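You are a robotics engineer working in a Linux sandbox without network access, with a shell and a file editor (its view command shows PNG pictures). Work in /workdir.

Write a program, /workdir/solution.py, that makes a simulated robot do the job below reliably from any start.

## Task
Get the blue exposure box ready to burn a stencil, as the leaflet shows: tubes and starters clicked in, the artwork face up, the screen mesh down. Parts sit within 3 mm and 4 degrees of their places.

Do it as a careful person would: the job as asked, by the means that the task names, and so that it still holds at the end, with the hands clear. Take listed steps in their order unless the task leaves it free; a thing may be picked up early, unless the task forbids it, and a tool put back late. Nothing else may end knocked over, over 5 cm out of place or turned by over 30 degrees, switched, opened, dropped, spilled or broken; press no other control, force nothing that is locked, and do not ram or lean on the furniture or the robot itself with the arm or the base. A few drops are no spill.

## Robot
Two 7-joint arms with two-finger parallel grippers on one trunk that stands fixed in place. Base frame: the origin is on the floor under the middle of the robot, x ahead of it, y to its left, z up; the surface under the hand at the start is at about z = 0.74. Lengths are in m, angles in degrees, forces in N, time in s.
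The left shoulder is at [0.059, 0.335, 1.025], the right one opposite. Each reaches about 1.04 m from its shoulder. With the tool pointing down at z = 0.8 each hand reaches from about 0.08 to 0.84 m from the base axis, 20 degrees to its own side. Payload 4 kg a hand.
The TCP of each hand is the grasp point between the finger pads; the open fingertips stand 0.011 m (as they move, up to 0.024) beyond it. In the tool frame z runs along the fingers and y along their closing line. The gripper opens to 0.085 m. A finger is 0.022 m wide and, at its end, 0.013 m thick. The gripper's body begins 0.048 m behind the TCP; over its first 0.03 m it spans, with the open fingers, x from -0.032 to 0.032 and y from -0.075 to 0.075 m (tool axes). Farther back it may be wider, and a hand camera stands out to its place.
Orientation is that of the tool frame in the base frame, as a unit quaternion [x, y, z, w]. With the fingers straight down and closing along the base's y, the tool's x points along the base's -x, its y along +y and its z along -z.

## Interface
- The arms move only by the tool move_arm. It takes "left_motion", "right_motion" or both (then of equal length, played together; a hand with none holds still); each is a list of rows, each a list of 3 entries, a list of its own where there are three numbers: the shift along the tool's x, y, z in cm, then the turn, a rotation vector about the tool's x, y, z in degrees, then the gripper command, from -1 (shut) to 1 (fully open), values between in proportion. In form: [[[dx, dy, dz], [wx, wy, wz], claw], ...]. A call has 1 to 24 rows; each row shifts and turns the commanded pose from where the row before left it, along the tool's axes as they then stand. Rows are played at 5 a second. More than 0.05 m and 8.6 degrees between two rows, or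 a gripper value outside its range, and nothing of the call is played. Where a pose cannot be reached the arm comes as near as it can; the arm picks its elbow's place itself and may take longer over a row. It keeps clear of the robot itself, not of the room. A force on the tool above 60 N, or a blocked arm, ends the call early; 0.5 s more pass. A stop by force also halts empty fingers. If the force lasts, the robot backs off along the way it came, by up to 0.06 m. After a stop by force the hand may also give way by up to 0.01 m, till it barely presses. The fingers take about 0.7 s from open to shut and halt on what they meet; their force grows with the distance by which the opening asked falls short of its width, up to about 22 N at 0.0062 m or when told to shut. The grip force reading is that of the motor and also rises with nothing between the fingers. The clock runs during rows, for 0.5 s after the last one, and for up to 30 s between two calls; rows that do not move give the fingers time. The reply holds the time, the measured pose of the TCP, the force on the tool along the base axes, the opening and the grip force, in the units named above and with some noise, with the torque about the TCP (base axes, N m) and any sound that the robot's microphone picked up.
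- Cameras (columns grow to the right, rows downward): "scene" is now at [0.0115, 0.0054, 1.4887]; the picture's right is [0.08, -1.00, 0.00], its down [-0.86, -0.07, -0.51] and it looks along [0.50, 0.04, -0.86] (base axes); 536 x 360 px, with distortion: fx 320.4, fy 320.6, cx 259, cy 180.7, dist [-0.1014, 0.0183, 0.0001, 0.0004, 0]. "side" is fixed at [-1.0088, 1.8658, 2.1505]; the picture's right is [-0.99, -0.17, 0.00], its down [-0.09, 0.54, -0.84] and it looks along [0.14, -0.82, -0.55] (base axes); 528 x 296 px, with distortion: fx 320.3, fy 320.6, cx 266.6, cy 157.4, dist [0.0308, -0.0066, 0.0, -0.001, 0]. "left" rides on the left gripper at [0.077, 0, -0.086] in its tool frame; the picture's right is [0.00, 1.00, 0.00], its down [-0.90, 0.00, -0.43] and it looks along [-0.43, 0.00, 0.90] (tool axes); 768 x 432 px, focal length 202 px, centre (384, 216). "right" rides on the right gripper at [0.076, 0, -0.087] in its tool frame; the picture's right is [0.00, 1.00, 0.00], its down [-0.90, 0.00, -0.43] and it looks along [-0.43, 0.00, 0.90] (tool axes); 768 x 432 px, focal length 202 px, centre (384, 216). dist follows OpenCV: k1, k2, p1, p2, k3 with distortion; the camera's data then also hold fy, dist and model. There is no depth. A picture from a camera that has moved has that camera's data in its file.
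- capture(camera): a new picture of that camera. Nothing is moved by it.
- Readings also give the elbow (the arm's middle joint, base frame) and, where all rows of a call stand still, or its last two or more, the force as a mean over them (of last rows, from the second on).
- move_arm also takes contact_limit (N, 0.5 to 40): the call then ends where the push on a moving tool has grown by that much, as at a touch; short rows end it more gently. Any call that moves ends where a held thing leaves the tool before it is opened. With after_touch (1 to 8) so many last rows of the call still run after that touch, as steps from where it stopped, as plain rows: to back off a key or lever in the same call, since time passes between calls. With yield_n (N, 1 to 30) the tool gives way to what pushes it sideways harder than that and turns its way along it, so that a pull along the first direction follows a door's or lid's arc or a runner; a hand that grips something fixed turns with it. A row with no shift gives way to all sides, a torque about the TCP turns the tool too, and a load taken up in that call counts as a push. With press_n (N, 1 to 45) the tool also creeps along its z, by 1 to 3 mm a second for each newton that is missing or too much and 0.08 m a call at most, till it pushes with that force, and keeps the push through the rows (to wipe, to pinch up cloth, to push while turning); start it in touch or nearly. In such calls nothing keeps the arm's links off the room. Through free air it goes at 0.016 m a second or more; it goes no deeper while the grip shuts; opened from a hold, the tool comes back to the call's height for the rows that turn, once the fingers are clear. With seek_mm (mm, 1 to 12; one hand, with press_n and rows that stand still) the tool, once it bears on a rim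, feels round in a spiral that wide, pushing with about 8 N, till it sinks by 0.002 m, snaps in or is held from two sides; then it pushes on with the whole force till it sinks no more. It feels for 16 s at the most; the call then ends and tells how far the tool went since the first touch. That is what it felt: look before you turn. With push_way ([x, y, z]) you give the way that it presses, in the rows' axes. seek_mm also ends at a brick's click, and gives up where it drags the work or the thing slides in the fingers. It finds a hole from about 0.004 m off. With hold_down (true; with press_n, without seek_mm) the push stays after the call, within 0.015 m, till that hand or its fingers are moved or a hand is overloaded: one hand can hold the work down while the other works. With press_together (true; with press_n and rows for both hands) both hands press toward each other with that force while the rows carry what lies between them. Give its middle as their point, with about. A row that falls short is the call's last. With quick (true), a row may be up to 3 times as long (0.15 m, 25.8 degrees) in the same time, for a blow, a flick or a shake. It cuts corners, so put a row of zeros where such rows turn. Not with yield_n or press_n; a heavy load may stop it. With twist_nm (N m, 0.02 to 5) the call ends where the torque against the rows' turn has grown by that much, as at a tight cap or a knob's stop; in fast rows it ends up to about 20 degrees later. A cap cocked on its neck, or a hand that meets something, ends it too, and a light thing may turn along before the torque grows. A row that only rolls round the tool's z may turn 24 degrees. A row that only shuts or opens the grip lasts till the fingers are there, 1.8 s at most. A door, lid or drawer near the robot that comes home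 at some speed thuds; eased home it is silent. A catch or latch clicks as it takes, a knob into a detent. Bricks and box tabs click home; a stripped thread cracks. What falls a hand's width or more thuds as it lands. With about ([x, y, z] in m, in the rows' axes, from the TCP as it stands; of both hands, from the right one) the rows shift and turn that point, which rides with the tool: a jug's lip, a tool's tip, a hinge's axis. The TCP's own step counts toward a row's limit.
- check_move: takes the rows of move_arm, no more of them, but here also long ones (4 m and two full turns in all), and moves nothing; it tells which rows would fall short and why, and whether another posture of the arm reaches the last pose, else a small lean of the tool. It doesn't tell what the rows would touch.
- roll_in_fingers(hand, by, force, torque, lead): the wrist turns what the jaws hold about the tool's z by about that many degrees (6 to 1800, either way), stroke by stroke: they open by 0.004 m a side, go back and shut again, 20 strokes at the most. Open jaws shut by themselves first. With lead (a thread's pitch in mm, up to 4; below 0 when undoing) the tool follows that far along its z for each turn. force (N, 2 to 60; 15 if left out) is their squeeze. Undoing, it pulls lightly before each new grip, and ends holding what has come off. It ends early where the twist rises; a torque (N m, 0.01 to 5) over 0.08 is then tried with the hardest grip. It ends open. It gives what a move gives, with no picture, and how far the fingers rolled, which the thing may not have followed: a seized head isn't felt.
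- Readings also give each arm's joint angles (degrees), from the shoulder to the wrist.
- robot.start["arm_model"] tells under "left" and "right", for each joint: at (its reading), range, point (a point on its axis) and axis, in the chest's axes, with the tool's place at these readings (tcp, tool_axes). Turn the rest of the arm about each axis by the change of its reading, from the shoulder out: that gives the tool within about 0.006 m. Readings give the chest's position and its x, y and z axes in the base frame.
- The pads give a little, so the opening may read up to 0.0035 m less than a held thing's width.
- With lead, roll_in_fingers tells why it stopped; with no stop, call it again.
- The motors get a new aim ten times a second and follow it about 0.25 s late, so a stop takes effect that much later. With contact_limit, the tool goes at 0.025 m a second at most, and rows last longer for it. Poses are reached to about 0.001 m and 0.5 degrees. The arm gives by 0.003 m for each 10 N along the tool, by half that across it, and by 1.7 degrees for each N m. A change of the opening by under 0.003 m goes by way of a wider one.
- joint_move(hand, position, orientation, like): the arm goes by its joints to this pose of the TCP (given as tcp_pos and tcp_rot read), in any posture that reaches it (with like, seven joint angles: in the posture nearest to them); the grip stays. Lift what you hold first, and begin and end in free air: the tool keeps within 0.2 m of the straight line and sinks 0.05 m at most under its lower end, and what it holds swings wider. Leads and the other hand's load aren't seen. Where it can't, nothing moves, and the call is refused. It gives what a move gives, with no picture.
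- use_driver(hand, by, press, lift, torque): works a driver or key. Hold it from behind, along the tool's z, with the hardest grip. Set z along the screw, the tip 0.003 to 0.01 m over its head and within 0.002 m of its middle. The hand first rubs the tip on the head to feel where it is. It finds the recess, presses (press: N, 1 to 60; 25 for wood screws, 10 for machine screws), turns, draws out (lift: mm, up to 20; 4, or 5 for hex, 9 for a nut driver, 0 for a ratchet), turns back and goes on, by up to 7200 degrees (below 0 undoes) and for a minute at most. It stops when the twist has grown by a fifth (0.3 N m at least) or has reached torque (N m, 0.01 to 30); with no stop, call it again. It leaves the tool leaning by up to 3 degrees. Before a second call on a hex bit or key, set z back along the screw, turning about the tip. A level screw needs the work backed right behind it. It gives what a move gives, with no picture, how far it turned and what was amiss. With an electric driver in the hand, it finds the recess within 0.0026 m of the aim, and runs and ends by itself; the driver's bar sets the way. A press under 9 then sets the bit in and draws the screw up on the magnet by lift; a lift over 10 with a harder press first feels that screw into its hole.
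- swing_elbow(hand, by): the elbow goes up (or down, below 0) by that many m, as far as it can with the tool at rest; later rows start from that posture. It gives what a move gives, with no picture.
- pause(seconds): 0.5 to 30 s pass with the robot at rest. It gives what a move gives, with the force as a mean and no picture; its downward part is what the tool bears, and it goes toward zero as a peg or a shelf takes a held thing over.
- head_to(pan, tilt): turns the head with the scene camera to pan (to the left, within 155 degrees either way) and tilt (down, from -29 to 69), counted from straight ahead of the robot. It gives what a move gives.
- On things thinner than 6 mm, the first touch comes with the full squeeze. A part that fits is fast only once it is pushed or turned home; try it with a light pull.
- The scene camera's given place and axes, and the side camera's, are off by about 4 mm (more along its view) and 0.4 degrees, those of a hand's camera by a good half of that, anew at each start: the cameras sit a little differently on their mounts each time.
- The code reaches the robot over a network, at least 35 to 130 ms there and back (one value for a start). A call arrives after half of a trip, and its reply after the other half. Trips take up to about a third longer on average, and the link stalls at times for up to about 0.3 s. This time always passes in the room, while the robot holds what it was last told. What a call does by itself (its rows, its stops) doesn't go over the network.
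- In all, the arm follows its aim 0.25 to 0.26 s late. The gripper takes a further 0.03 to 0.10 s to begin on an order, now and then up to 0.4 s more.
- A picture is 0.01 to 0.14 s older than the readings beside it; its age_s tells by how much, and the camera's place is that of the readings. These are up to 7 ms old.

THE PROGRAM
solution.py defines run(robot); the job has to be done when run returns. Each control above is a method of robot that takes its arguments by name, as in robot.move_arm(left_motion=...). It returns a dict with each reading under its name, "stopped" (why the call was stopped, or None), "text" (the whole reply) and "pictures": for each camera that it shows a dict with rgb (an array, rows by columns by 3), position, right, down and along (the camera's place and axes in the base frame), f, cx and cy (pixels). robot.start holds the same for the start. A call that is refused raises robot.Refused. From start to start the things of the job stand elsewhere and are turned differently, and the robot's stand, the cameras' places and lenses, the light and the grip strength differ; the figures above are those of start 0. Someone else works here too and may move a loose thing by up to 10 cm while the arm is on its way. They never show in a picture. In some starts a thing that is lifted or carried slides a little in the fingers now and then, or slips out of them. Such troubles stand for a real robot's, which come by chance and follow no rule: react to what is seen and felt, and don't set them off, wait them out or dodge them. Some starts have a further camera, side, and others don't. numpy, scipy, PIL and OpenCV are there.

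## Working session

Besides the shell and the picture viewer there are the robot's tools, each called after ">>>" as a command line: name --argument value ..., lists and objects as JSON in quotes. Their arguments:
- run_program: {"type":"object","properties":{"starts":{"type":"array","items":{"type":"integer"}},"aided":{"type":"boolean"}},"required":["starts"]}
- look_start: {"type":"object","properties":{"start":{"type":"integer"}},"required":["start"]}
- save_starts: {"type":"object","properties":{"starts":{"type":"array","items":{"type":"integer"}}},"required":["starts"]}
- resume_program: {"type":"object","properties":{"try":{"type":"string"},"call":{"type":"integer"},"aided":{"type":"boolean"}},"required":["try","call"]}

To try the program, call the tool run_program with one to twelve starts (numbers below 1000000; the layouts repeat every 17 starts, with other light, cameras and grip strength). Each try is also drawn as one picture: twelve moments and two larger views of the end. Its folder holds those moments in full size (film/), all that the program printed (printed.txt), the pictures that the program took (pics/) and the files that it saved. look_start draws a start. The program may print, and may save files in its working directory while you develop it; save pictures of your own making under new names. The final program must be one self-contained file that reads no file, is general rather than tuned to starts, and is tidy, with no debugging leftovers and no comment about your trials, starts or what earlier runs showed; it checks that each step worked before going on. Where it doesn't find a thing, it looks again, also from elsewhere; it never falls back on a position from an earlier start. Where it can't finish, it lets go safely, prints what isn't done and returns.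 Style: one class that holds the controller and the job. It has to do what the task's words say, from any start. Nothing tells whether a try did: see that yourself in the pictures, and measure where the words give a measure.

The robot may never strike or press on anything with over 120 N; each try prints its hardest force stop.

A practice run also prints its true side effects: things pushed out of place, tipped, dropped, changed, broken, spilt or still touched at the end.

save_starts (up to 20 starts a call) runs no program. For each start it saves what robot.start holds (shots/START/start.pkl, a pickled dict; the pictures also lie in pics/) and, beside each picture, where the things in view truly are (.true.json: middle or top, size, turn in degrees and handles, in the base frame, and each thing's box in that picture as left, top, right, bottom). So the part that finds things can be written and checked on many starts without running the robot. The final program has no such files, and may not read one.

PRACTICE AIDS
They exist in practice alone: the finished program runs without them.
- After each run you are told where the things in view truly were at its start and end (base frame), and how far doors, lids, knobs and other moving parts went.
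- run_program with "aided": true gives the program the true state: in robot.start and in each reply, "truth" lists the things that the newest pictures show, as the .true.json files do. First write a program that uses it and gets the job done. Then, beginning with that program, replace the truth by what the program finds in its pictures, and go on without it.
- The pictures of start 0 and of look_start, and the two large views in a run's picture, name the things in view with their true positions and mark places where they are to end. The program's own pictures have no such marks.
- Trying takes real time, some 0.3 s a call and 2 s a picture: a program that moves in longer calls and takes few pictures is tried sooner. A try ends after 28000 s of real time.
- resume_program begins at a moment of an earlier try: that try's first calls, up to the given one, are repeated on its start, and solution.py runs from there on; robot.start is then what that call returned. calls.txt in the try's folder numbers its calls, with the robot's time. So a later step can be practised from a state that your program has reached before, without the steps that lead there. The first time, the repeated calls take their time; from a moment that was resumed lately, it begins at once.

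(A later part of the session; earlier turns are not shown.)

```bash
cd /workdir && cat src/d_job.py | sed -n 1,420p
```

```text
# ---------------------------------------------------------------- the controller and the job

TRIES = 10
TRIES = 5  #DEV
DETOUR = 25
LAYERS = (DECK, SCREEN, PAD)
LOOSE_SHAPES = (*LAYERS, ARTWORK, TUBE, WEIGHT, STARTER)
# the least score at which a fit counts as the part
TRUST = {"box": 0.4, "tube": 0.34, "starter": 0.5, "deck": 0.42, "artwork": 0.48, "screen": 0.48, "pad": 0.48,
         "weight": 0.55}


def misplacement(shape, T, goal):
    """By how many mm and degrees a part at T is off the goal, in the nearest of its like poses."""
    if shape.round:
        degrees = min(angle(T[:3, 2], way * goal[:3, 2]) for way in (1, -1))
    else:
        degrees = min(np.degrees(np.linalg.norm(step_between(T @ twin, goal)[:3])) for twin in shape.twins)
    return np.linalg.norm(T[:3, 3] - goal[:3, 3]) / MM, degrees


def lowest(shape, T):
    return min(carry(T, shape.points)[:, 2].min(), T[2, 3])


def among(thing, things):
    return any(thing is other for other in things)


def shift(parts, leader, T):
    """Moves parts as one, so that the leader comes to T."""
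    change = T @ inv(leader.T)
    for part in parts:
        part.T = change @ part.T


class ExposureBoxJob:
    """Works with one hand at a time while the other waits at its side."""

    class Setback(Exception):
        """A step didn't work; the job goes on after a new look for the part at fault, or at the whole table."""

        def __init__(self, message, part=None):
            super().__init__(message)
            self.part = part

    def __init__(self, robot):
        self.robot = robot
        self.reading = robot.start
        self.hand = None
        self.gap = OPEN
        self.mounts = {}
        self.stack = []
        self.loose = []
        self.doubts = []
        self.finds = []
        self.held = None
        self.clutter, self.rough = np.zeros((2, *MAP_SIZE), np.float32)
        self.clicked = False
        self.surveys = 0
        self.tried = Counter()

    # ------------------------------------------------------------ moving

    def tool(self):
        turn = Rotation.from_quat(self.reading[self.hand + "_tcp_rot"]).as_rotvec(degrees=True)
        return pose(self.reading[self.hand + "_tcp_pos"], turn)

    def opening(self):
        return self.reading[self.hand + "_finger_gap"] / MM

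    def joints(self):
        return np.array(self.reading[self.hand + "_joint angles"])

    def rows(self, poses, rest=1):
        steps = [step_between(a, b) for a, b in zip([self.tool(), *poses], poses)] + [np.zeros(6)] * rest
        return [[(step[3:] * 100).tolist(), np.degrees(step[:3]).tolist(), 2 * self.gap / OPEN - 1] for step in steps]

    def play(self, rows, **options):
        """Plays rows, minding the sounds and the held part; tells whether they were stopped on the way."""
        self.reading = self.robot.move_arm(**{self.hand + "_motion": rows}, **options)
        for line in self.reading["text"].splitlines():
            for sound in re.findall(r"\b(snap|pop)\b", line) if "heard" in line else ():
                self.clicked = sound == "snap"
        if self.held:
            self.held.part.T = self.tool() @ self.held.T
            if self.opening() < self.held.grip.width - 6 or "left the tool" in str(self.reading["stopped"]):
                part, self.held = self.held.part, None
                log('LOST at', self.tool()[:3, 3].round(3), 'gap %.1f' % self.opening())  #DEV
                raise self.Setback(f"the {part.shape.name} slipped out of the fingers", part)
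        return bool(self.reading["stopped"])

    def move(self, poses, rest=1, **options):
        """Plays the poses and some rows at rest; tells whether it was stopped on the way."""
        rows = self.rows(poses, rest)
        return any(self.play(rows[i:i + 24], **options) for i in range(0, len(rows), 24))

    def strayed(self):
        """Whether the upper arm has rolled so far that the elbow leans to a side; outward counts sooner."""
        return not -18 < self.joints()[2] < 30

    def elbow_up(self):
        """Swings the elbow back up if it has strayed to a side; tells whether it is up now."""
        if self.strayed():
            before = self.joints().round()  #DEV
            self.reading = self.robot.swing_elbow(hand=self.hand, by=0.1)
            if abs(before[2]) > 36: log('   swing', before.astype(int), self.joints().round().astype(int))  #DEV
        return not self.strayed()

    def unwind(self):
        """Changes to the posture with the elbow up where a swing doesn't get it there; the hand must be high."""
        if not self.elbow_up():
            with suppress(self.robot.Refused):
                self.reading = self.robot.joint_move(
                    hand=self.hand, position=self.reading[self.hand + "_tcp_pos"],
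                    orientation=self.reading[self.hand + "_tcp_rot"], like=[-17, 14, 0, 90, 0, 76, self.joints()[6]])
            log('joint_move', self.joints().round())  #DEV

    def fingers(self, gap):
        self.gap = gap
        self.move([], rest=3)

    def align(self, goal, tries=4):
        """Brings the tool to a nearby pose as exactly as the arm allows."""
        for _ in range(tries):
            step = step_between(self.tool(), goal)
            if np.linalg.norm(step[3:]) < 0.45 * MM and np.degrees(np.linalg.norm(step[:3])) < 0.25:
                return
            self.move(leg(self.tool(), goal))

    def feel(self, goal, slow=0.012, limit=4):
        """Goes straight to the goal, slowly at the end; tells whether a touch stopped it."""
        start = self.tool()
        share = max(0.0, 1 - slow / (np.linalg.norm(goal[:3, 3] - start[:3, 3]) + 1e-9))
        near = nudged(start, share * step_between(start, goal))
        return self.move(leg(start, near, 5 * MM, 2) + leg(near, goal, 2 * MM, 1), contact_limit=limit)

    def others(self, *skipped):
        """Shapes and poses of the known parts, without the one in the hand and the skipped ones."""
        skipped += (self.held.part,) if self.held else ()
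        return [(part.shape, part.T) for part in self.stack + self.loose if not among(part, skipped)]

    def heights(self):
        return np.maximum(self.clutter, heights_of(self.others()))

    def headroom(self):
        """A function that tells by how much a tool pose must rise to keep the hand and its load over all things."""
        terrain = widened(self.heights(), 0.015).clip(TABLE + 0.02)
        body = hand_points(self.held.grip.width if self.held else OPEN)
        if self.held:
            body = np.vstack([body, carry(self.held.T, self.held.part.shape.points)])

        def lack(T):
            points = carry(T, body)
            return max(0.0, (terrain[cells(points)] + 0.022 - points[..., 2]).max())

        return lack

    def over(self, T, height=0.0):
        """A pose at least so high over T that is within reach and clear of all things."""
        lack = self.headroom()
        for _ in range(2):
            height += lack(within_reach(self.hand, raised(T, height)))
        return within_reach(self.hand, raised(T, min(height, CEILING - T[2, 3])))

    def route(self, start, goal, bulge, lack):
        """The cost and the poses of a way from over the start to over the goal, in a bow toward the robot.

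        It stays short of the last joint's stop; a load is kept low, and rises only where it must.
        """
        joint = -SIDE[self.hand] * self.joints()[6]
        rolls = joint + wrap(roll(self.hand, start) - joint), roll(self.hand, goal)
        a, b = (np.r_[T[:2, 3], turn, yaw_and_lean(T)[1]] for T, turn in zip((start, goal), rolls))
        way = np.linalg.norm((b - a)[:2]) + np.pi * bulge
        shares = np.linspace(0, 1, int(max(way / 0.024, (abs(b - a)[2:].sum() + 150 * way) / 8)) + 2)
        steps = a + np.outer(shares, b - a)
        places = np.c_[steps[:, 0] - bulge * np.sin(np.pi * shares), steps[:, 1], np.full(len(shares), TABLE)]
        places[[0, -1], 2] = start[2, 3], goal[2, 3]
        ramps = way * np.abs(shares[:, None] - shares) * bool(self.held)
        least = min(20, slack(self.hand, start) - 1, slack(self.hand, goal) - 1)
        for _ in range(4):
            places[:, 2] = np.minimum((places[:, 2] - ramps).max(1), CEILING)
            poses = [within_reach(self.hand, upright(place, easy_yaw(self.hand, place) + step[2], step[3:]), least)
                     for place, step in zip(places, steps)]
            short = np.array([lack(T) for T in poses])
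            if short.max() < 2 * MM:
                break
            places[:, 2] += short
        cramped = min(stretch(self.hand, T) for T in poses) < SHORTEST
        return places[:, 2].max() + 0.5 * bulge + 10 * short.max() + 0.1 * cramped, poses

    def travel(self, goal):
        """Goes to a pose; where the hand has to turn much, it doesn't do so at a steep lean."""
        start = self.tool()
        if np.degrees(np.linalg.norm(step_between(start, goal)[:3])) > 20:
            for T in (start, goal):
                if eased(T) is not T:
                    self.hop(self.over(eased(T)))
        self.hop(goal)

    def hop(self, goal):
        """Goes up, across and down to a pose, as low as the things on the way allow."""
        start, lack = self.tool(), self.headroom()
        level = min((self.route(start, goal, bulge, lack) for bulge in (0.0, 0.06, 0.12)), key=first)[1]
        corners = [start, *level, goal]
        legs = [leg(a, b) for a, b in zip(corners, corners[1:]) if np.abs(a - b).max() > 1e-4]
        rows, stopped = self.rows([T for poses in legs for T in poses + poses[-1:] * (len(poses) > 1)]), False
        while rows and not stopped:
            count = 10 if self.elbow_up() else 5
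            stopped, rows = self.play(rows[:count]), rows[count:]
        if stopped or np.linalg.norm(self.tool()[:3, 3] - goal[:3, 3]) > 0.02:
            raise self.Setback(f"the {self.hand} arm didn't get where it was sent")

    def rest(self):
        """Sends the hand at work to its waiting place."""
        self.gap = OPEN
        place = np.array([0.46, 0.04 + 0.46 * SIDE[self.hand], CEILING])
        self.travel(upright(place, easy_yaw(self.hand, place) - 70 * SIDE[self.hand]))
        self.unwind()

    def use(self, hand):
        if hand != self.hand:
            self.rest()
            self.hand = hand

    # ------------------------------------------------------------ looking

    def picture(self):
        """A view of the hand's camera; a held part is measured in it too."""
        tool = self.tool()
        view = make_view(self.robot.capture(camera=self.hand)["pictures"][self.hand], tool,
                         self.mounts.get(self.hand, np.zeros(6)),
                         [carry(tool, body) for body in hand_bodies(self.opening())])
        held = self.held
        if held:
            held.part.T, moved = in_fingers(held.part.shape, tool @ held.prior, view, self.others())
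            held.T = inv(tool) @ held.part.T
            held.prior = held.T if moved else held.prior
            view.load = [(held.part.shape, held.part.T)]
        keep(self, view)  #DEV
        return view

    def picture_from(self, T):
        self.travel(T)
        return self.picture()

    def look(self, part):
        """Views from here and from beside here, two of which show much of the part."""
        here, lack, others = self.picture(), self.headroom(), self.others(part)

        def merit(T):
            view, shift = copy(here), T @ inv(here.tool)
            view.T, view.load = shift @ here.T, [(shape, shift @ load) for shape, load in here.load]
            shown = len(visible(view, part.shape, part.T, others)[0])
            return shown / np.linalg.norm(view.T[:3, 3] - part.T[:3, 3])

        shifts = carry(spin(yaw_and_lean(here.tool)[0]),
                       list(product((-0.06, 0, 0.06), (-0.16, -0.1, -0.05, 0.05, 0.1, 0.16), (0, 0.04))))
        places = [within_reach(self.hand, pose(shift) @ here.tool) for shift in shifts]
        places = [T for T in places if not lack(T) and abs(roll(self.hand, T)) < 165
                  and slack(self.hand, T) > 0 and across(self.hand, T) < 0.24]
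        places.sort(key=lambda T: -merit(T) / (1 + 2 * np.linalg.norm(T[:3, 3] - here.tool[:3, 3])))
        views = [here]
        if places:
            views.append(self.picture_from(places[0]))
            apart = [T for T in places if np.linalg.norm(T[:3, 3] - places[0][:3, 3]) > 0.07]
            if apart and merit(here.tool) < 0.5 * merit(places[0]):
                views.append(self.picture_from(apart[0]))
        return views

    def look_round(self, place, turns):
        """Views from all round a place on the table."""
        self.gap = OPEN
        outward = (place - shoulder(self.hand)) * (1, 1, 0)
        middle = np.r_[place[:2], TABLE + 0.21] - unit(outward) * max(0.0, np.linalg.norm(outward) - 0.62)
        yaws = easy_yaw(self.hand, middle) - SIDE[self.hand] * np.array(turns)
        return [self.picture_from(self.over(upright(middle, yaw) @ spot(x=-30))) for yaw in yaws]

    def measured(self, part, views, sigma, lenience=0.0):
        """The pose of a part that should be near its known one."""
        others = self.others(part)
        found = measure(part.shape, part.T, views, others, sigma)
        if not among(part, self.stack):
            found = straightened(part.shape, found, views, others)
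        log(' confirm', part.shape.name, '%.2f' % found.score, found.count, S6(step_between(part.T, found.T)), ERR(part.shape, found.T))  #DEV
        newest = fit(part.shape, found.T, views[-1:], others, spread(1, 1.5))
        if newest.count > 60 and newest.score < 0.7 * found.score: log('  NEWEST %.2f' % newest.score, newest.count)  #DEV
        if found.score < TRUST[part.shape.name] - lenience or (newest.count > 60 and newest.score < 0.4 * found.score):
            self.doubts.append((part.shape, part.T[:3, 3]))
            raise self.Setback(f"the {part.shape.name} isn't where it was", part)
        return found.T

    def locate_stack(self, views, reach):
        """Measures the stack, within reach mm, by its lowest layer in sight; then how each further one lies on it."""
        bottom, *further = [i for i, part in enumerate(self.stack) if among(part.shape, LAYERS)] or [0]
        sigma = spread((FIXED, FIXED, reach / 2), reach)
        shift(self.stack, self.stack[bottom], self.measured(self.stack[bottom], views, sigma))
        sigma = spread((FIXED, FIXED, 1), (1.5, 1.5, FIXED))
        for i in further:
            shift(self.stack[i:], self.stack[i], self.measured(self.stack[i], views, sigma))

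    def survey(self):
        """Finds the stack and the loose parts, along further lines over the table while any is missing."""
        views = []
        for round_, x in enumerate(np.roll(SURVEY_LINES, -self.surveys)):
            pairs = {hand: self.scan(hand, x) for hand in SIDE}
            views += [pair[0] for hand in SIDE for pair in pairs[hand]]
            self.find_stack(views)
            if not self.stack:
                continue
            known, self.loose = self.loose, []
            for hand in SIDE:
                if hand not in self.mounts:
                    self.map_clutter(pairs)
                    self.calibrate(hand, [view for pair in pairs[hand] for view in pair])
            for part in known:
                self.admit(part.shape, [measure(part.shape, part.T, views, self.others())], views)
            table = plan_views(views, *WORK_AREA)
            self.rough[cells(table.plane)] = cv2.blur(np.hypot(*table(2)), (3, 3))
            for shape in filter(self.missing, LOOSE_SHAPES):
                self.find(shape, views, table, self.stack[0].T[:3, 3] if round_ else None)
            self.map_clutter(pairs)
            if not any(map(self.missing, LOOSE_SHAPES)):
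                break
        self.surveys += 1
        self.doubts = [(shape, place) for shape, place in self.doubts if not self.missing(shape)]
        if not self.stack:
            raise self.Setback("the box wasn't found")

    def scan(self, hand, x):
        """Three pairs of views of the hand's half of the table."""
        self.use(hand)
        self.gap = OPEN
        places = [(x + ahead, 0.04 + SIDE[hand] * aside)
                  for ahead, aside in ((-0.05, 0.46), (0.05, 0.26), (-0.05, 0.06))]
        return [[self.picture_from(within_reach(hand, upright((x + step, y, CEILING), 90 * SIDE[hand])))
                 for step in (-0.02, 0.02)] for x, y in places]

    def map_clutter(self, pairs):
        self.clutter = clutter(np.vstack([stereo(*pair) for hand in SIDE for pair in pairs[hand]]), self.others())

    def find_stack(self, views):
        """Looks for the box, or for the topmost large part on it."""
        large = [part for part in self.stack if among(part.shape, (BOX, *LAYERS))]
        shape, level = (large[-1].shape, large[-1].T[2, 3] - TABLE) if large else (BOX, 0.0)
        rests = [raised(rest, level) for rest in shape.rests]
        found = max(search(shape, rests, views, plan_views(views, *WORK_AREA), [], 3), key=lambda f: f.score)
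        log('stack', shape.name, '%.2f' % found.score, ERR(shape, found.T))  #DEV
        if found.score < TRUST[shape.name]:
            return
        if large:
            shift(self.stack, large[-1], min((levelled(found.T) @ twin for twin in shape.twins),
                                             key=lambda T: angle(T[:3, 0], large[-1].T[:3, 0])))
        else:
            self.stack = [SimpleNamespace(shape=BOX, T=levelled(found.T))]

    def calibrate(self, hand, views):
        """Finds how the camera sits on the hand, from views round the box, and corrects the given views."""
        self.use(hand)
        mount = calibrate(views[2:] + self.look_round(self.stack[0].T[:3, 3], (110, 35, -35, -110)), self.stack[0].T)
        log('mount', hand, None if mount is None else S6(mount))  #DEV
        if mount is None:
            raise self.Setback(f"the {hand} camera couldn't be matched to the box")
        self.mounts[hand] = mount
        for view in views:
            view.T = nudged(view.given, mount)

    def missing(self, shape):
        """Whether a part of this shape is neither seated nor known to lie somewhere."""
        return sum(seat.shape is shape for seat in SEATS) > sum(part.shape is shape for part in self.stack + self.loose)

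    def forget(self, part):
        self.loose = [other for other in self.loose if other is not part]

    def admit(self, shape, fits, views):
        """Takes the most trusted fits as the missing parts, but none at a place that has twice proved empty."""
        rated = [(credit(shape, found, views, self.others()), found) for found in fits]
        for trust, found in sorted(rated, key=first, reverse=True):
            doubts = sum(shape is other and np.linalg.norm(found.T[:3, 3] - place) < 0.012 + shape.size / 4
                         for other, place in self.doubts)
            if (self.missing(shape) and trust > TRUST[shape.name] and doubts < 2
                    and not collides(shape, found.T, self.others())):
                log('found', shape.name, '%.2f' % trust, found.T[:3, 3].round(3), 'up %.2f' % found.T[2, 2], ERR(shape, found.T))  #DEV
                self.loose.append(SimpleNamespace(shape=shape, T=found.T))
                self.finds.append(found.T[:2, 3])

    def find(self, shape, views, table, near=None):
        """Searches a map of the table for missing parts of a shape; near a place, also tumbled and on other things."""
        others, count = self.others(), 12 if shape.round else 3
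        low = (0, 0.008, 0.016) if shape.round else (0.006, 0.017)
        fits = search(shape, [raised(T, floor) for T in shape.rests for floor in low], views, table, others, count)
        if near is not None:
            high = np.arange(0.015, heights_of(others).max() - TABLE + 0.004, 0.009)
            aloft = plan_views([unexplained(view, others) for view in views], near[:2], (0.22, 0.22), table.cell)
            for layer, floor, rests in [*product([table], (0, 0.009), [shape.tumbled]),
                                        *product([aloft], high, (shape.rests, shape.tumbled))]:
                fits += search(shape, [raised(T, floor) for T in rests], views, layer, others,
                               count // 3, apart=layer is table)
        self.admit(shape, fits, views)

    def find_again(self, part):
        """Looks for a loose part round the place where it was last seen; tells whether it was found."""
        place = part.T[:3, 3]
        views = self.look_round(place, (110, 0, -110))
        self.forget(part)
        self.admit(part.shape, [measure(part.shape, part.T, views, self.others())], views)
        if self.missing(part.shape):
            self.find(part.shape, views, plan_views(views, place[:2], (0.22, 0.22), WORK_AREA[2]), place)
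        if self.missing(part.shape):
            self.doubts.append((part.shape, place))
        return not self.missing(part.shape)

    # ------------------------------------------------------------ choosing a grip

    def crowding(self, things):
        """A function that gives the cost of the things and the clutter near some points."""
        maps = [(widened(self.clutter, margin), weight) for margin, weight in ((0.005, 1.0), (0.02, 0.15))]
```

```bash
cd /workdir && cat src/d_job.py | sed -n 420,820p
```

```text
        def cost(points):
            total = sum(weight * np.clip(4 * (heights[cells(points)] - points[:, 2]).max() / MM + 4, 0, 40)
                        for heights, weight in maps)
            for shape, place in things:
                local = carry(inv(place), points)
                near = local[((local > shape.points.min(0) - 0.012) & (local < shape.points.max(0) + 0.012)).all(1)]
                room = distance(shape, near).min(initial=1.0) / MM
                total += (max(0.0, 12 - room) / 5) ** 2 + 25 * max(0.0, 2 - room)
            return total

        return cost

    def cheapest(self, poses, hand, gap, crowding):
        """The cost and the pose of the best of these tool poses, leaving out those that lean very steeply."""
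        best = np.inf, None
        for cost, T in sorted(((strain(hand, T), T) for T in poses if T[2, 2] < -0.67), key=first):
            if cost >= best[0]:
                break
            best = min(best, (cost + crowding(swept(T, gap)), T), key=first)
        return best

    def base(self, seat):
        return next(part for part in self.stack if part.shape is seat.base)

    def place(self, seat):
        return self.base(seat).T @ seat.T

    def centred_place(self, seat):
        """The seat's place if its base lay in the middle of the stack."""
        middle = np.mean([part.T[:2, 3] for part in self.stack if among(part.shape, (BOX, DECK, SCREEN))], 0)
        return pose([*(middle - self.base(seat).T[:2, 3]), 0]) @ self.place(seat)

    def plan(self, parts, hands, seat, limit=100.0):
        """The cheapest part, hand and grip for a seat, or for laying it elsewhere; None if all cost over the limit."""
        best, shape = SimpleNamespace(cost=limit, part=None), parts[0].shape
        ways = GRIPS[shape.name] + ([] if seat else ODD_GRIPS.get(shape.name, []))
        for part in parts:
            at_pick, at_seat = self.crowding(self.others()), self.crowding(self.others(part))
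            foot = lowest(part.shape, part.T)
            floor = TABLE + BOARD * (foot > TABLE + BOARD - 2.5 * MM)
            for grip, hand in product(sorted(ways, key=lambda grip: grip.cost), hands):
                if grip.cost >= best.cost:
                    break
                poses = part.T @ shape.twins @ grip.T
                tips = carry(poses, grip.tips)[..., 2].min(1)
                cost, T = self.cheapest(poses[tips > min(floor, foot) - 0.5 * MM], hand, grip.opening, at_pick)
                cost += grip.cost + 3 * (self.tried[hand] + self.tried[id(grip)]) + (0 if seat else DETOUR)
                if seat and cost < best.cost:
                    cost += self.cheapest(self.place(seat) @ shape.twins @ grip.T, hand, grip.release, at_seat)[0]
                if cost < best.cost:
                    best = SimpleNamespace(cost=cost, part=part, hand=hand, grip=grip, T=T, floor=floor, seat=seat)
        if best.part is None:
            return None
        log('plan' if seat else 'PLAN ASIDE', shape.name, best.hand, '%.1f' % best.cost, best.grip.T[:3, 3].round(3), 'gc %.1f' % best.grip.cost, 'tilt %.0f roll %.0f' % (angle(best.T[:3, 2], -UP), roll(best.hand, best.T)))  #DEV
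        return best

    def plan_stroke(self, part, hands, toward):
        """The cheapest hand and stroke that roll a part into the open, to the given side if there is one."""
        if not part.shape.round or abs(part.T[2, 2]) > 0.3:
            return None
        best, crowding = SimpleNamespace(cost=60.0, hand=None), self.crowding(self.others(part))
        axis = carry(part.T, np.outer(np.linspace(-1, 1, 18), UP) * part.shape.points[:, 2].max())
        for stroke, hand in product(strokes(part.shape, part.T), hands):
            cost = strain(hand, stroke.T) + (0.017 - stroke.length) / 0.002
            if cost < best.cost and stroke.way @ toward >= 0:
                end = pose(2 * stroke.length * stroke.way) @ stroke.T
                cost += crowding(np.vstack([swept(stroke.T, 0), swept(end, 0)]))
                cost += crowding(np.vstack([axis + stroke.way * step for step in (0.008, 0.016, 0.024)]))
                if cost < best.cost:
                    best = SimpleNamespace(cost=cost, hand=hand, **vars(stroke))
        if best.hand: log('stroke', best.hand, '%.1f' % best.cost, best.way, best.length, 'tilt %.0f roll %.0f' % (angle(best.T[:3, 2], -UP), roll(best.hand, best.T)))  #DEV
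        return best if best.hand else None

    # ------------------------------------------------------------ taking and seating

    def inspect(self, part, plan):
        """Measures a loose part anew from over the planned pose; gives the views."""
        self.use(plan.hand)
        self.gap = OPEN
        self.travel(self.over(eased(plan.T), 0.075))
        views = self.look(part)
        part.T = self.measured(part, views, spread(4, 4))
        return views

    def fetch(self, seat):
        """Takes up a part for the seat; one that lies in the box comes first."""
        parts = [part for part in self.loose if part.shape is seat.shape]
        parts = [part for part in parts if over_box(part.T, self.stack[0].T)] or parts
        if not parts:
            raise self.Setback(f"no {seat.shape.name} was found")
        for _ in range(5):
            plan = self.plan(parts, SIDE, seat)
            part, cost = (plan.part, plan.cost) if plan else (parts[0], 100.0)
            if cost > DETOUR:
                plan = self.plan([part], SIDE, None, cost) or plan
            if not (plan and plan.cost < 50) and self.roll_away(part):
                continue
            if not plan:
                break
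            self.tried[plan.hand] += 1
            views = self.inspect(part, plan)
            plan = self.plan([part], [plan.hand], plan.seat, plan.cost + 20)
            if plan and self.take(plan, views):
                if plan.seat:
                    return
                self.lay_ready(seat)
        raise self.Setback(f"the {seat.shape.name} couldn't be gripped", part)

    def take(self, plan, views):
        """Closes the fingers on a part and lifts it; tells whether they got it."""
        part, grip = plan.part, plan.grip
        in_part = inv(part.T) @ plan.T
        self.tried[id(grip)] += 1
        self.gap = grip.opening
        self.travel(within_reach(self.hand, plan.T @ spot(z=-45)))
        last = self.picture()
        part.T = self.measured(part, views + [last], spread(1.5, 1.5))
        goal = part.T @ in_part
        goal = goal @ pose(-UP * max(0.0, plan.floor + 0.8 * MM - carry(goal, grip.tips)[:, 2].min()))
        if not self.feel(goal @ spot(z=-24), slow=0):
            self.align(goal @ spot(z=-24), tries=2)
            touched = self.feel(goal)
        else:
            touched = True
        short = step_between(self.tool(), goal)[5]
        log(' at grip', touched, S6(step_between(goal, self.tool())))  #DEV
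        if touched and short > 2.5 * MM:
            away = self.note_obstacle(grip)
            self.withdraw()
            self.roll_away(part, away)
            return False
        if touched:
            self.move([self.tool() @ spot(z=tip(grip.opening) - tip(grip.width) - 1.5)])
        elif abs(short) > 0.8 * MM:
            self.feel(goal)
        T = inv(nudged(in_part, step_between(part.T @ in_part, self.tool()) * (0, 1, 0, 1, 0, 1)))
        self.fingers(0)
        log(' gap %.1f' % self.opening())  #DEV
        if abs(self.opening() - grip.width + 1) > 4:
            self.fingers(grip.opening)
            self.withdraw()
            return False
        self.held = SimpleNamespace(part=part, grip=grip, T=T, prior=T, origin=part.T)
        self.move(leg(self.tool(), raised(self.tool(), 0.025), 6 * MM))
        return True

    def open_places(self, T):
        """The held part, tilted as at T, at the best places to lay it: open, plain and among those of the finds."""
        held, crowding = self.held, self.crowding(self.others())
        shape, low, high = held.part.shape, np.min(self.finds, 0), np.max(self.finds, 0)
        ground = widened(40 * self.rough * shape.round + 200 * self.heights(), MAP_CELL)
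        T = min(T @ shape.twins, key=lambda T: (T @ inv(held.T))[2, 2])
        if angle((T @ inv(held.T))[:3, 2], -UP) > STEEPEST:
            return []
        turned = np.array(spins(30, 360)) @ pose([*-T[:2, 3], TABLE + BOARD - lowest(shape, T)]) @ T
        choices, best = [], [(100.0, None)]
        for x, y in product(*(np.arange(a, b + MM, 0.02) for a, b in zip(low, high))):
            place, poses = np.array([x, y, TABLE + 0.03]), pose((x, y, 0)) @ turned
            awkward = sum(min(20, strain(hand, upright(place, easy_yaw(hand, place)))) for hand in SIDE)
            choices += zip(awkward + ground[cells(carry(poses, shape.points))].max(1), poses)
        for cost, T in sorted(choices, key=first)[:len(choices) // 3]:
            tool = T @ inv(held.T)
            outward = max(0.0, abs(wrist(tool)[1]) - abs(shoulder(self.hand)[1]))
            cost += strain(self.hand, tool) + (outward / 0.04) ** 2
            if cost < best[0][0] + 4:
                cost += crowding(np.vstack([swept(tool, OPEN), carry(T, shape.points)]))
                best = sorted([*best, (cost, T)], key=first)[:12]
        log(' open places', ['%.1f' % cost for cost, T in best])  #DEV
        return [SimpleNamespace(shape=shape, T=T) for cost, T in best if cost < min(best[0][0] + 4, 100.0)]

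    def lay_ready(self, seat):
        """Lays the held part in the open, as upright as the grip allows, and so that it is easy to take again."""
        held = self.held
        parts = next(filter(None, map(self.open_places, (seat.shape.rests[0], seat.shape.tumbled[0], held.origin))), [])
        if parts:
            plan = self.plan(parts, SIDE, seat) or self.plan(parts, SIDE, None)
            held.origin = plan.part.T if plan else parts[0].T
        log('ASIDE', held.origin[:3, 3], 'up %.1f' % held.origin[2, 2], len(parts), 'tilt %.0f' % angle((held.origin @ inv(held.T))[:3, 2], -UP))  #DEV
        self.clear_hand()

    def note_obstacle(self, grip):
        """Feels which fingertip has landed on something and maps that; gives the way away from it."""
        self.press(8, hold_down=True)
        tool = self.tool()
        away = np.sign(tool[:3, 0] @ self.reading[self.hand + "_torque"])
        log(' OBSTACLE', tool[:3, :3].T @ self.reading[self.hand + "_torque"], self.reading[self.hand + "_contact_force"], tool[:3, 1])  #DEV
        landed = carry(tool, [np.array([0, -away * (grip.opening / 2 + 4), tip(grip.opening)]) * MM])
        np.maximum.at(self.clutter, cells(landed), landed[:, 2])
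        return away * tool[:3, 1]

    def roll_away(self, part, toward=np.zeros(3)):
        """Rolls a lying round part from what it lies against, under the shut fingertips; tells whether it could."""
        stroke = self.plan_stroke(part, SIDE, toward)
        if stroke:
            self.inspect(part, stroke)
            stroke = self.plan_stroke(part, [stroke.hand], stroke.way)
        if not stroke:
            return False
        self.gap = 0
        self.travel(stroke.T @ spot(z=-40))
        if not self.feel(stroke.T @ spot(z=-10), slow=0):
            self.align(stroke.T @ spot(z=-10), tries=2)
            self.feel(stroke.T @ spot(z=5), limit=2)
        start = self.tool()
        on_top = abs(step_between(start, stroke.T)[5]) < 3.5 * MM
        log(' on top', on_top, S6(step_between(stroke.T, start)))  #DEV
        if on_top:
            self.move(leg(start, pose(2 * stroke.length * stroke.way) @ start, 2 * MM),
                      press_n=3, push_way=(-start[2, :3]).tolist())
            part.T = pose(stroke.length * stroke.way) @ part.T
            log(' rolled', (self.tool() - start)[:3, 3] / MM)  #DEV
        self.withdraw()
        return on_top

    def withdraw(self):
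        self.move(leg(self.tool(), within_reach(self.hand, self.tool() @ spot(z=-40)), 0.01, 3))

    def release(self):
        grip, self.held = self.held.grip, None
        self.gap = grip.release
        self.move([raised(self.tool(), -1 * MM)], rest=3)
        self.withdraw()

    def press(self, force, **options):
        self.move([], rest=5, press_n=force, push_way=(-self.tool()[2, :3]).tolist(), **options)

    def click_home(self, part):
        """Presses on a part from above with the shut fingertips."""
        top = carry(part.T, part.shape.points)[:, 2].max()
        start = self.tool()
        start[:2, 3] += (np.r_[part.T[:2, 3], top + 0.012] - carry(start, [UP * tip(0) * MM])[0])[:2]
        start[2, 3] = top + 0.012 - tip(0) * MM * start[2, 2]
        self.fingers(0)
        self.feel(start, slow=0)
        self.feel(raised(start, -0.018), limit=8)
        self.withdraw()

    def centre(self, place):
        """Eases the held part to a place within the play of its seat."""
        for _ in range(3):
            off = (place - self.held.part.T)[:2, 3]
            log(' centre', (off / MM).round(1), 'h %.1f' % ((self.held.part.T - place)[2, 3] / MM))  #DEV
            if np.linalg.norm(off) < 0.8 * MM:
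                break
            self.move([raised(self.tool(), 2 * MM)])
            self.align(pose([*(place - self.held.part.T)[:2, 3], 0]) @ self.tool(), tries=3)
            self.feel(raised(self.tool(), -5 * MM), limit=3)

    def insert(self, seat):
        """Lowers the held part into its seat and lets go of it there."""
        held, base = self.held, self.base(seat)
        poses = self.place(seat) @ seat.shape.twins @ inv(held.T)
        chosen = self.cheapest(poses, self.hand, held.grip.release, self.crowding(self.others()))[1]
        if chosen is None:
            raise self.Setback(f"the {seat.shape.name}'s seat is out of reach")
        in_base = inv(base.T) @ chosen @ held.T

        def goal(height):
            return raised(base.T @ in_base @ inv(held.T), height)

        def height():
            return held.part.T[2, 3] - self.place(seat)[2, 3]

        for attempt in range(4):
            self.travel(self.over(goal(seat.entry)))
            views = self.look(base)
            self.locate_stack(views, 3)
            self.travel(self.over(goal(seat.entry)))
            self.feel(goal(seat.entry + 6 * MM), slow=0)
            self.locate_stack(views + [self.picture()], 1)
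            self.align(goal(seat.entry + 3 * MM))
            log(' hover', S6(step_between(goal(seat.entry + 3 * MM), self.tool())), 'tilt %.0f roll %.0f' % (angle(self.tool()[:3, 2], -UP), roll(self.hand, self.tool())))  #DEV
            self.clicked = False
            self.feel(goal(-3 * MM), slow=seat.entry + 6 * MM)
            log(' down', bool(self.reading['stopped']), self.clicked, 'h %.1f' % (height() / MM), S6(step_between(goal(0), self.tool())))  #DEV
            if seat.clicks and height() < 4.5 * MM and not self.clicked:
                self.press(12)
                log(' press', self.clicked, 'h %.1f' % (height() / MM))  #DEV
            if not seat.clicks and 1.2 * MM < height() < seat.entry - 2 * MM:
                self.press(7)
                log(' press h %.1f' % (height() / MM))  #DEV
            if height() > 2.5 * MM and attempt and not self.clicked:
                self.press(9, seek_mm=2 + attempt / 2)
                log(' seek h %.1f' % (height() / MM), S6(step_between(goal(0), self.tool())))  #DEV
            self.picture()
            degrees = misplacement(seat.shape, held.part.T, self.place(seat))[1]
            log(' in seat %.1f mm %.1f deg h %.1f' % (*misplacement(seat.shape, held.part.T, self.place(seat)), height() / MM))  #DEV
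            if self.clicked if seat.clicks else height() < 2.5 * MM and degrees < 4:
                break
            upside_down = seat.shape is STARTER and attempt and height() < 1.5 * MM
            self.move(leg(self.tool(), raised(self.tool(), seat.entry + 6 * MM - height()), 5 * MM))
            if upside_down:
                held.T, held.prior, held.origin = (T @ UPENDED for T in (held.T, held.prior, held.origin))
                self.lay_ready(seat)
                raise self.Setback("the starter went in wrong end first and didn't click", held.part)
        else:
            raise self.Setback(f"the {seat.shape.name} didn't go into its seat", held.part)
        if not seat.clicks:
            self.centre(self.centred_place(seat))
        self.release()
        if seat.clicks and not self.clicked:
            self.click_home(held.part)

    def check(self, part, seat):
        """Looks at a part that was let go in its seat; tells whether it sits right."""
        self.travel(self.over(self.tool(), 0.03))
        self.fingers(OPEN)
        views = self.look(part)
        part.T = self.measured(part, views, spread(2, 2), lenience=0.1)
        if part.shape is not DECK:
            self.locate_stack(views, 1.5)
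        in_box = pose([*(self.stack[0].T - self.base(seat).T)[:2, 3], 0]) @ self.place(seat)
        millimetres, degrees = np.max([misplacement(part.shape, part.T, T) for T in (self.place(seat), in_box)], 0)
        log('CHECK', seat.shape.name, '%.1f mm %.1f deg' % (millimetres, degrees), ((part.T - self.place(seat))[:3, 3] / MM).round(1), ((part.T - in_box)[:2, 3] / MM).round(1), self.clicked)  #DEV
        right = millimetres < 2.7 and (self.clicked and degrees < 5 if seat.clicks else degrees < 3.5)
        verdict = ("clicked in" if seat.clicks else "in place") if right else "to be redone"
        print(f"{part.shape.name.capitalize()} {verdict}: {millimetres:.1f} mm, {degrees:.1f} degrees off.")
        return right

    def install(self, seat):
        """Brings a part to its seat; it joins the stack if it sits right, and else stays loose to be gripped anew."""
        dump(self)  #DEV
        self.fetch(seat)
        part = self.held.part
        self.insert(seat)
        if self.check(part, seat):
            if not part.shape.round:
                part.T = raised(levelled(part.T), (self.place(seat) - part.T)[2, 3])
            self.forget(part)
            self.stack.append(part)
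            self.tried.clear()

    def clear_hand(self):
        """Sets a held part down at its origin, or right below if the arm can't get there, and raises the hand."""
        if self.held:
            goal = raised(self.held.origin @ inv(self.held.T), -BOARD - 3 * MM)
            try:
                self.travel(self.over(goal, 0.03))
            except self.Setback:
                if not self.held:
                    raise
                goal = raised(self.tool(), TABLE - self.tool()[2, 3])
            self.feel(goal, slow=0.025)
            self.release()
        self.move(leg(self.tool(), self.over(self.tool(), 0.03), 0.01, 3))
        self.gap = OPEN

    # ------------------------------------------------------------ the job

    def prepare(self):
        for self.hand in ("right", "left"):
            self.reading = self.robot.swing_elbow(hand=self.hand, by=0.1)
            self.unwind()
            self.rest()

    def recover(self, setback):
        self.clear_hand()
        if not (among(setback.part, self.loose) and self.find_again(setback.part)):
            self.survey()

    def advance(self, setback):
        """Gets over the last setback, if there was one, and fills the next seat."""
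        if setback:
            self.recover(setback)
        self.install(SEATS[len(self.stack) - 1])

    def attempt(self, step, *arguments):
        """Runs a step; gives the setback that ended it, or None."""
        try:
            step(*arguments)
        except self.Setback as setback:
            log('SETBACK', setback)  #DEV
            print(f"Setback: {setback}.")
            return setback
        except (self.robot.Refused, ValueError, IndexError) as error:
            log('REFUSED', error, traceback.format_exc())  #DEV
            print(f"Setback: {error}.")
            return self.Setback(str(error))
        return None

    def run(self):
        self.attempt(self.prepare)
        self.work(self.Setback("nothing has been seen yet"))

    def work(self, setback):
        """Fills the seats in their order, with several tries for each, and takes the hand away."""
        tries = Counter()
        while len(self.stack) <= len(SEATS) and tries[len(self.stack)] < TRIES:
            tries[len(self.stack)] += 1
            setback = self.attempt(self.advance, setback)
        self.attempt(self.clear_hand)
        if not self.held:
            self.attempt(self.rest)
        undone = ", ".join(seat.shape.name for seat in SEATS[max(len(self.stack) - 1, 0):])
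        print(f"Not done: {undone} ({setback or 'it would not sit right'})." if undone else "The box is ready.")


def run(robot):
    ExposureBoxJob(robot).run()
```

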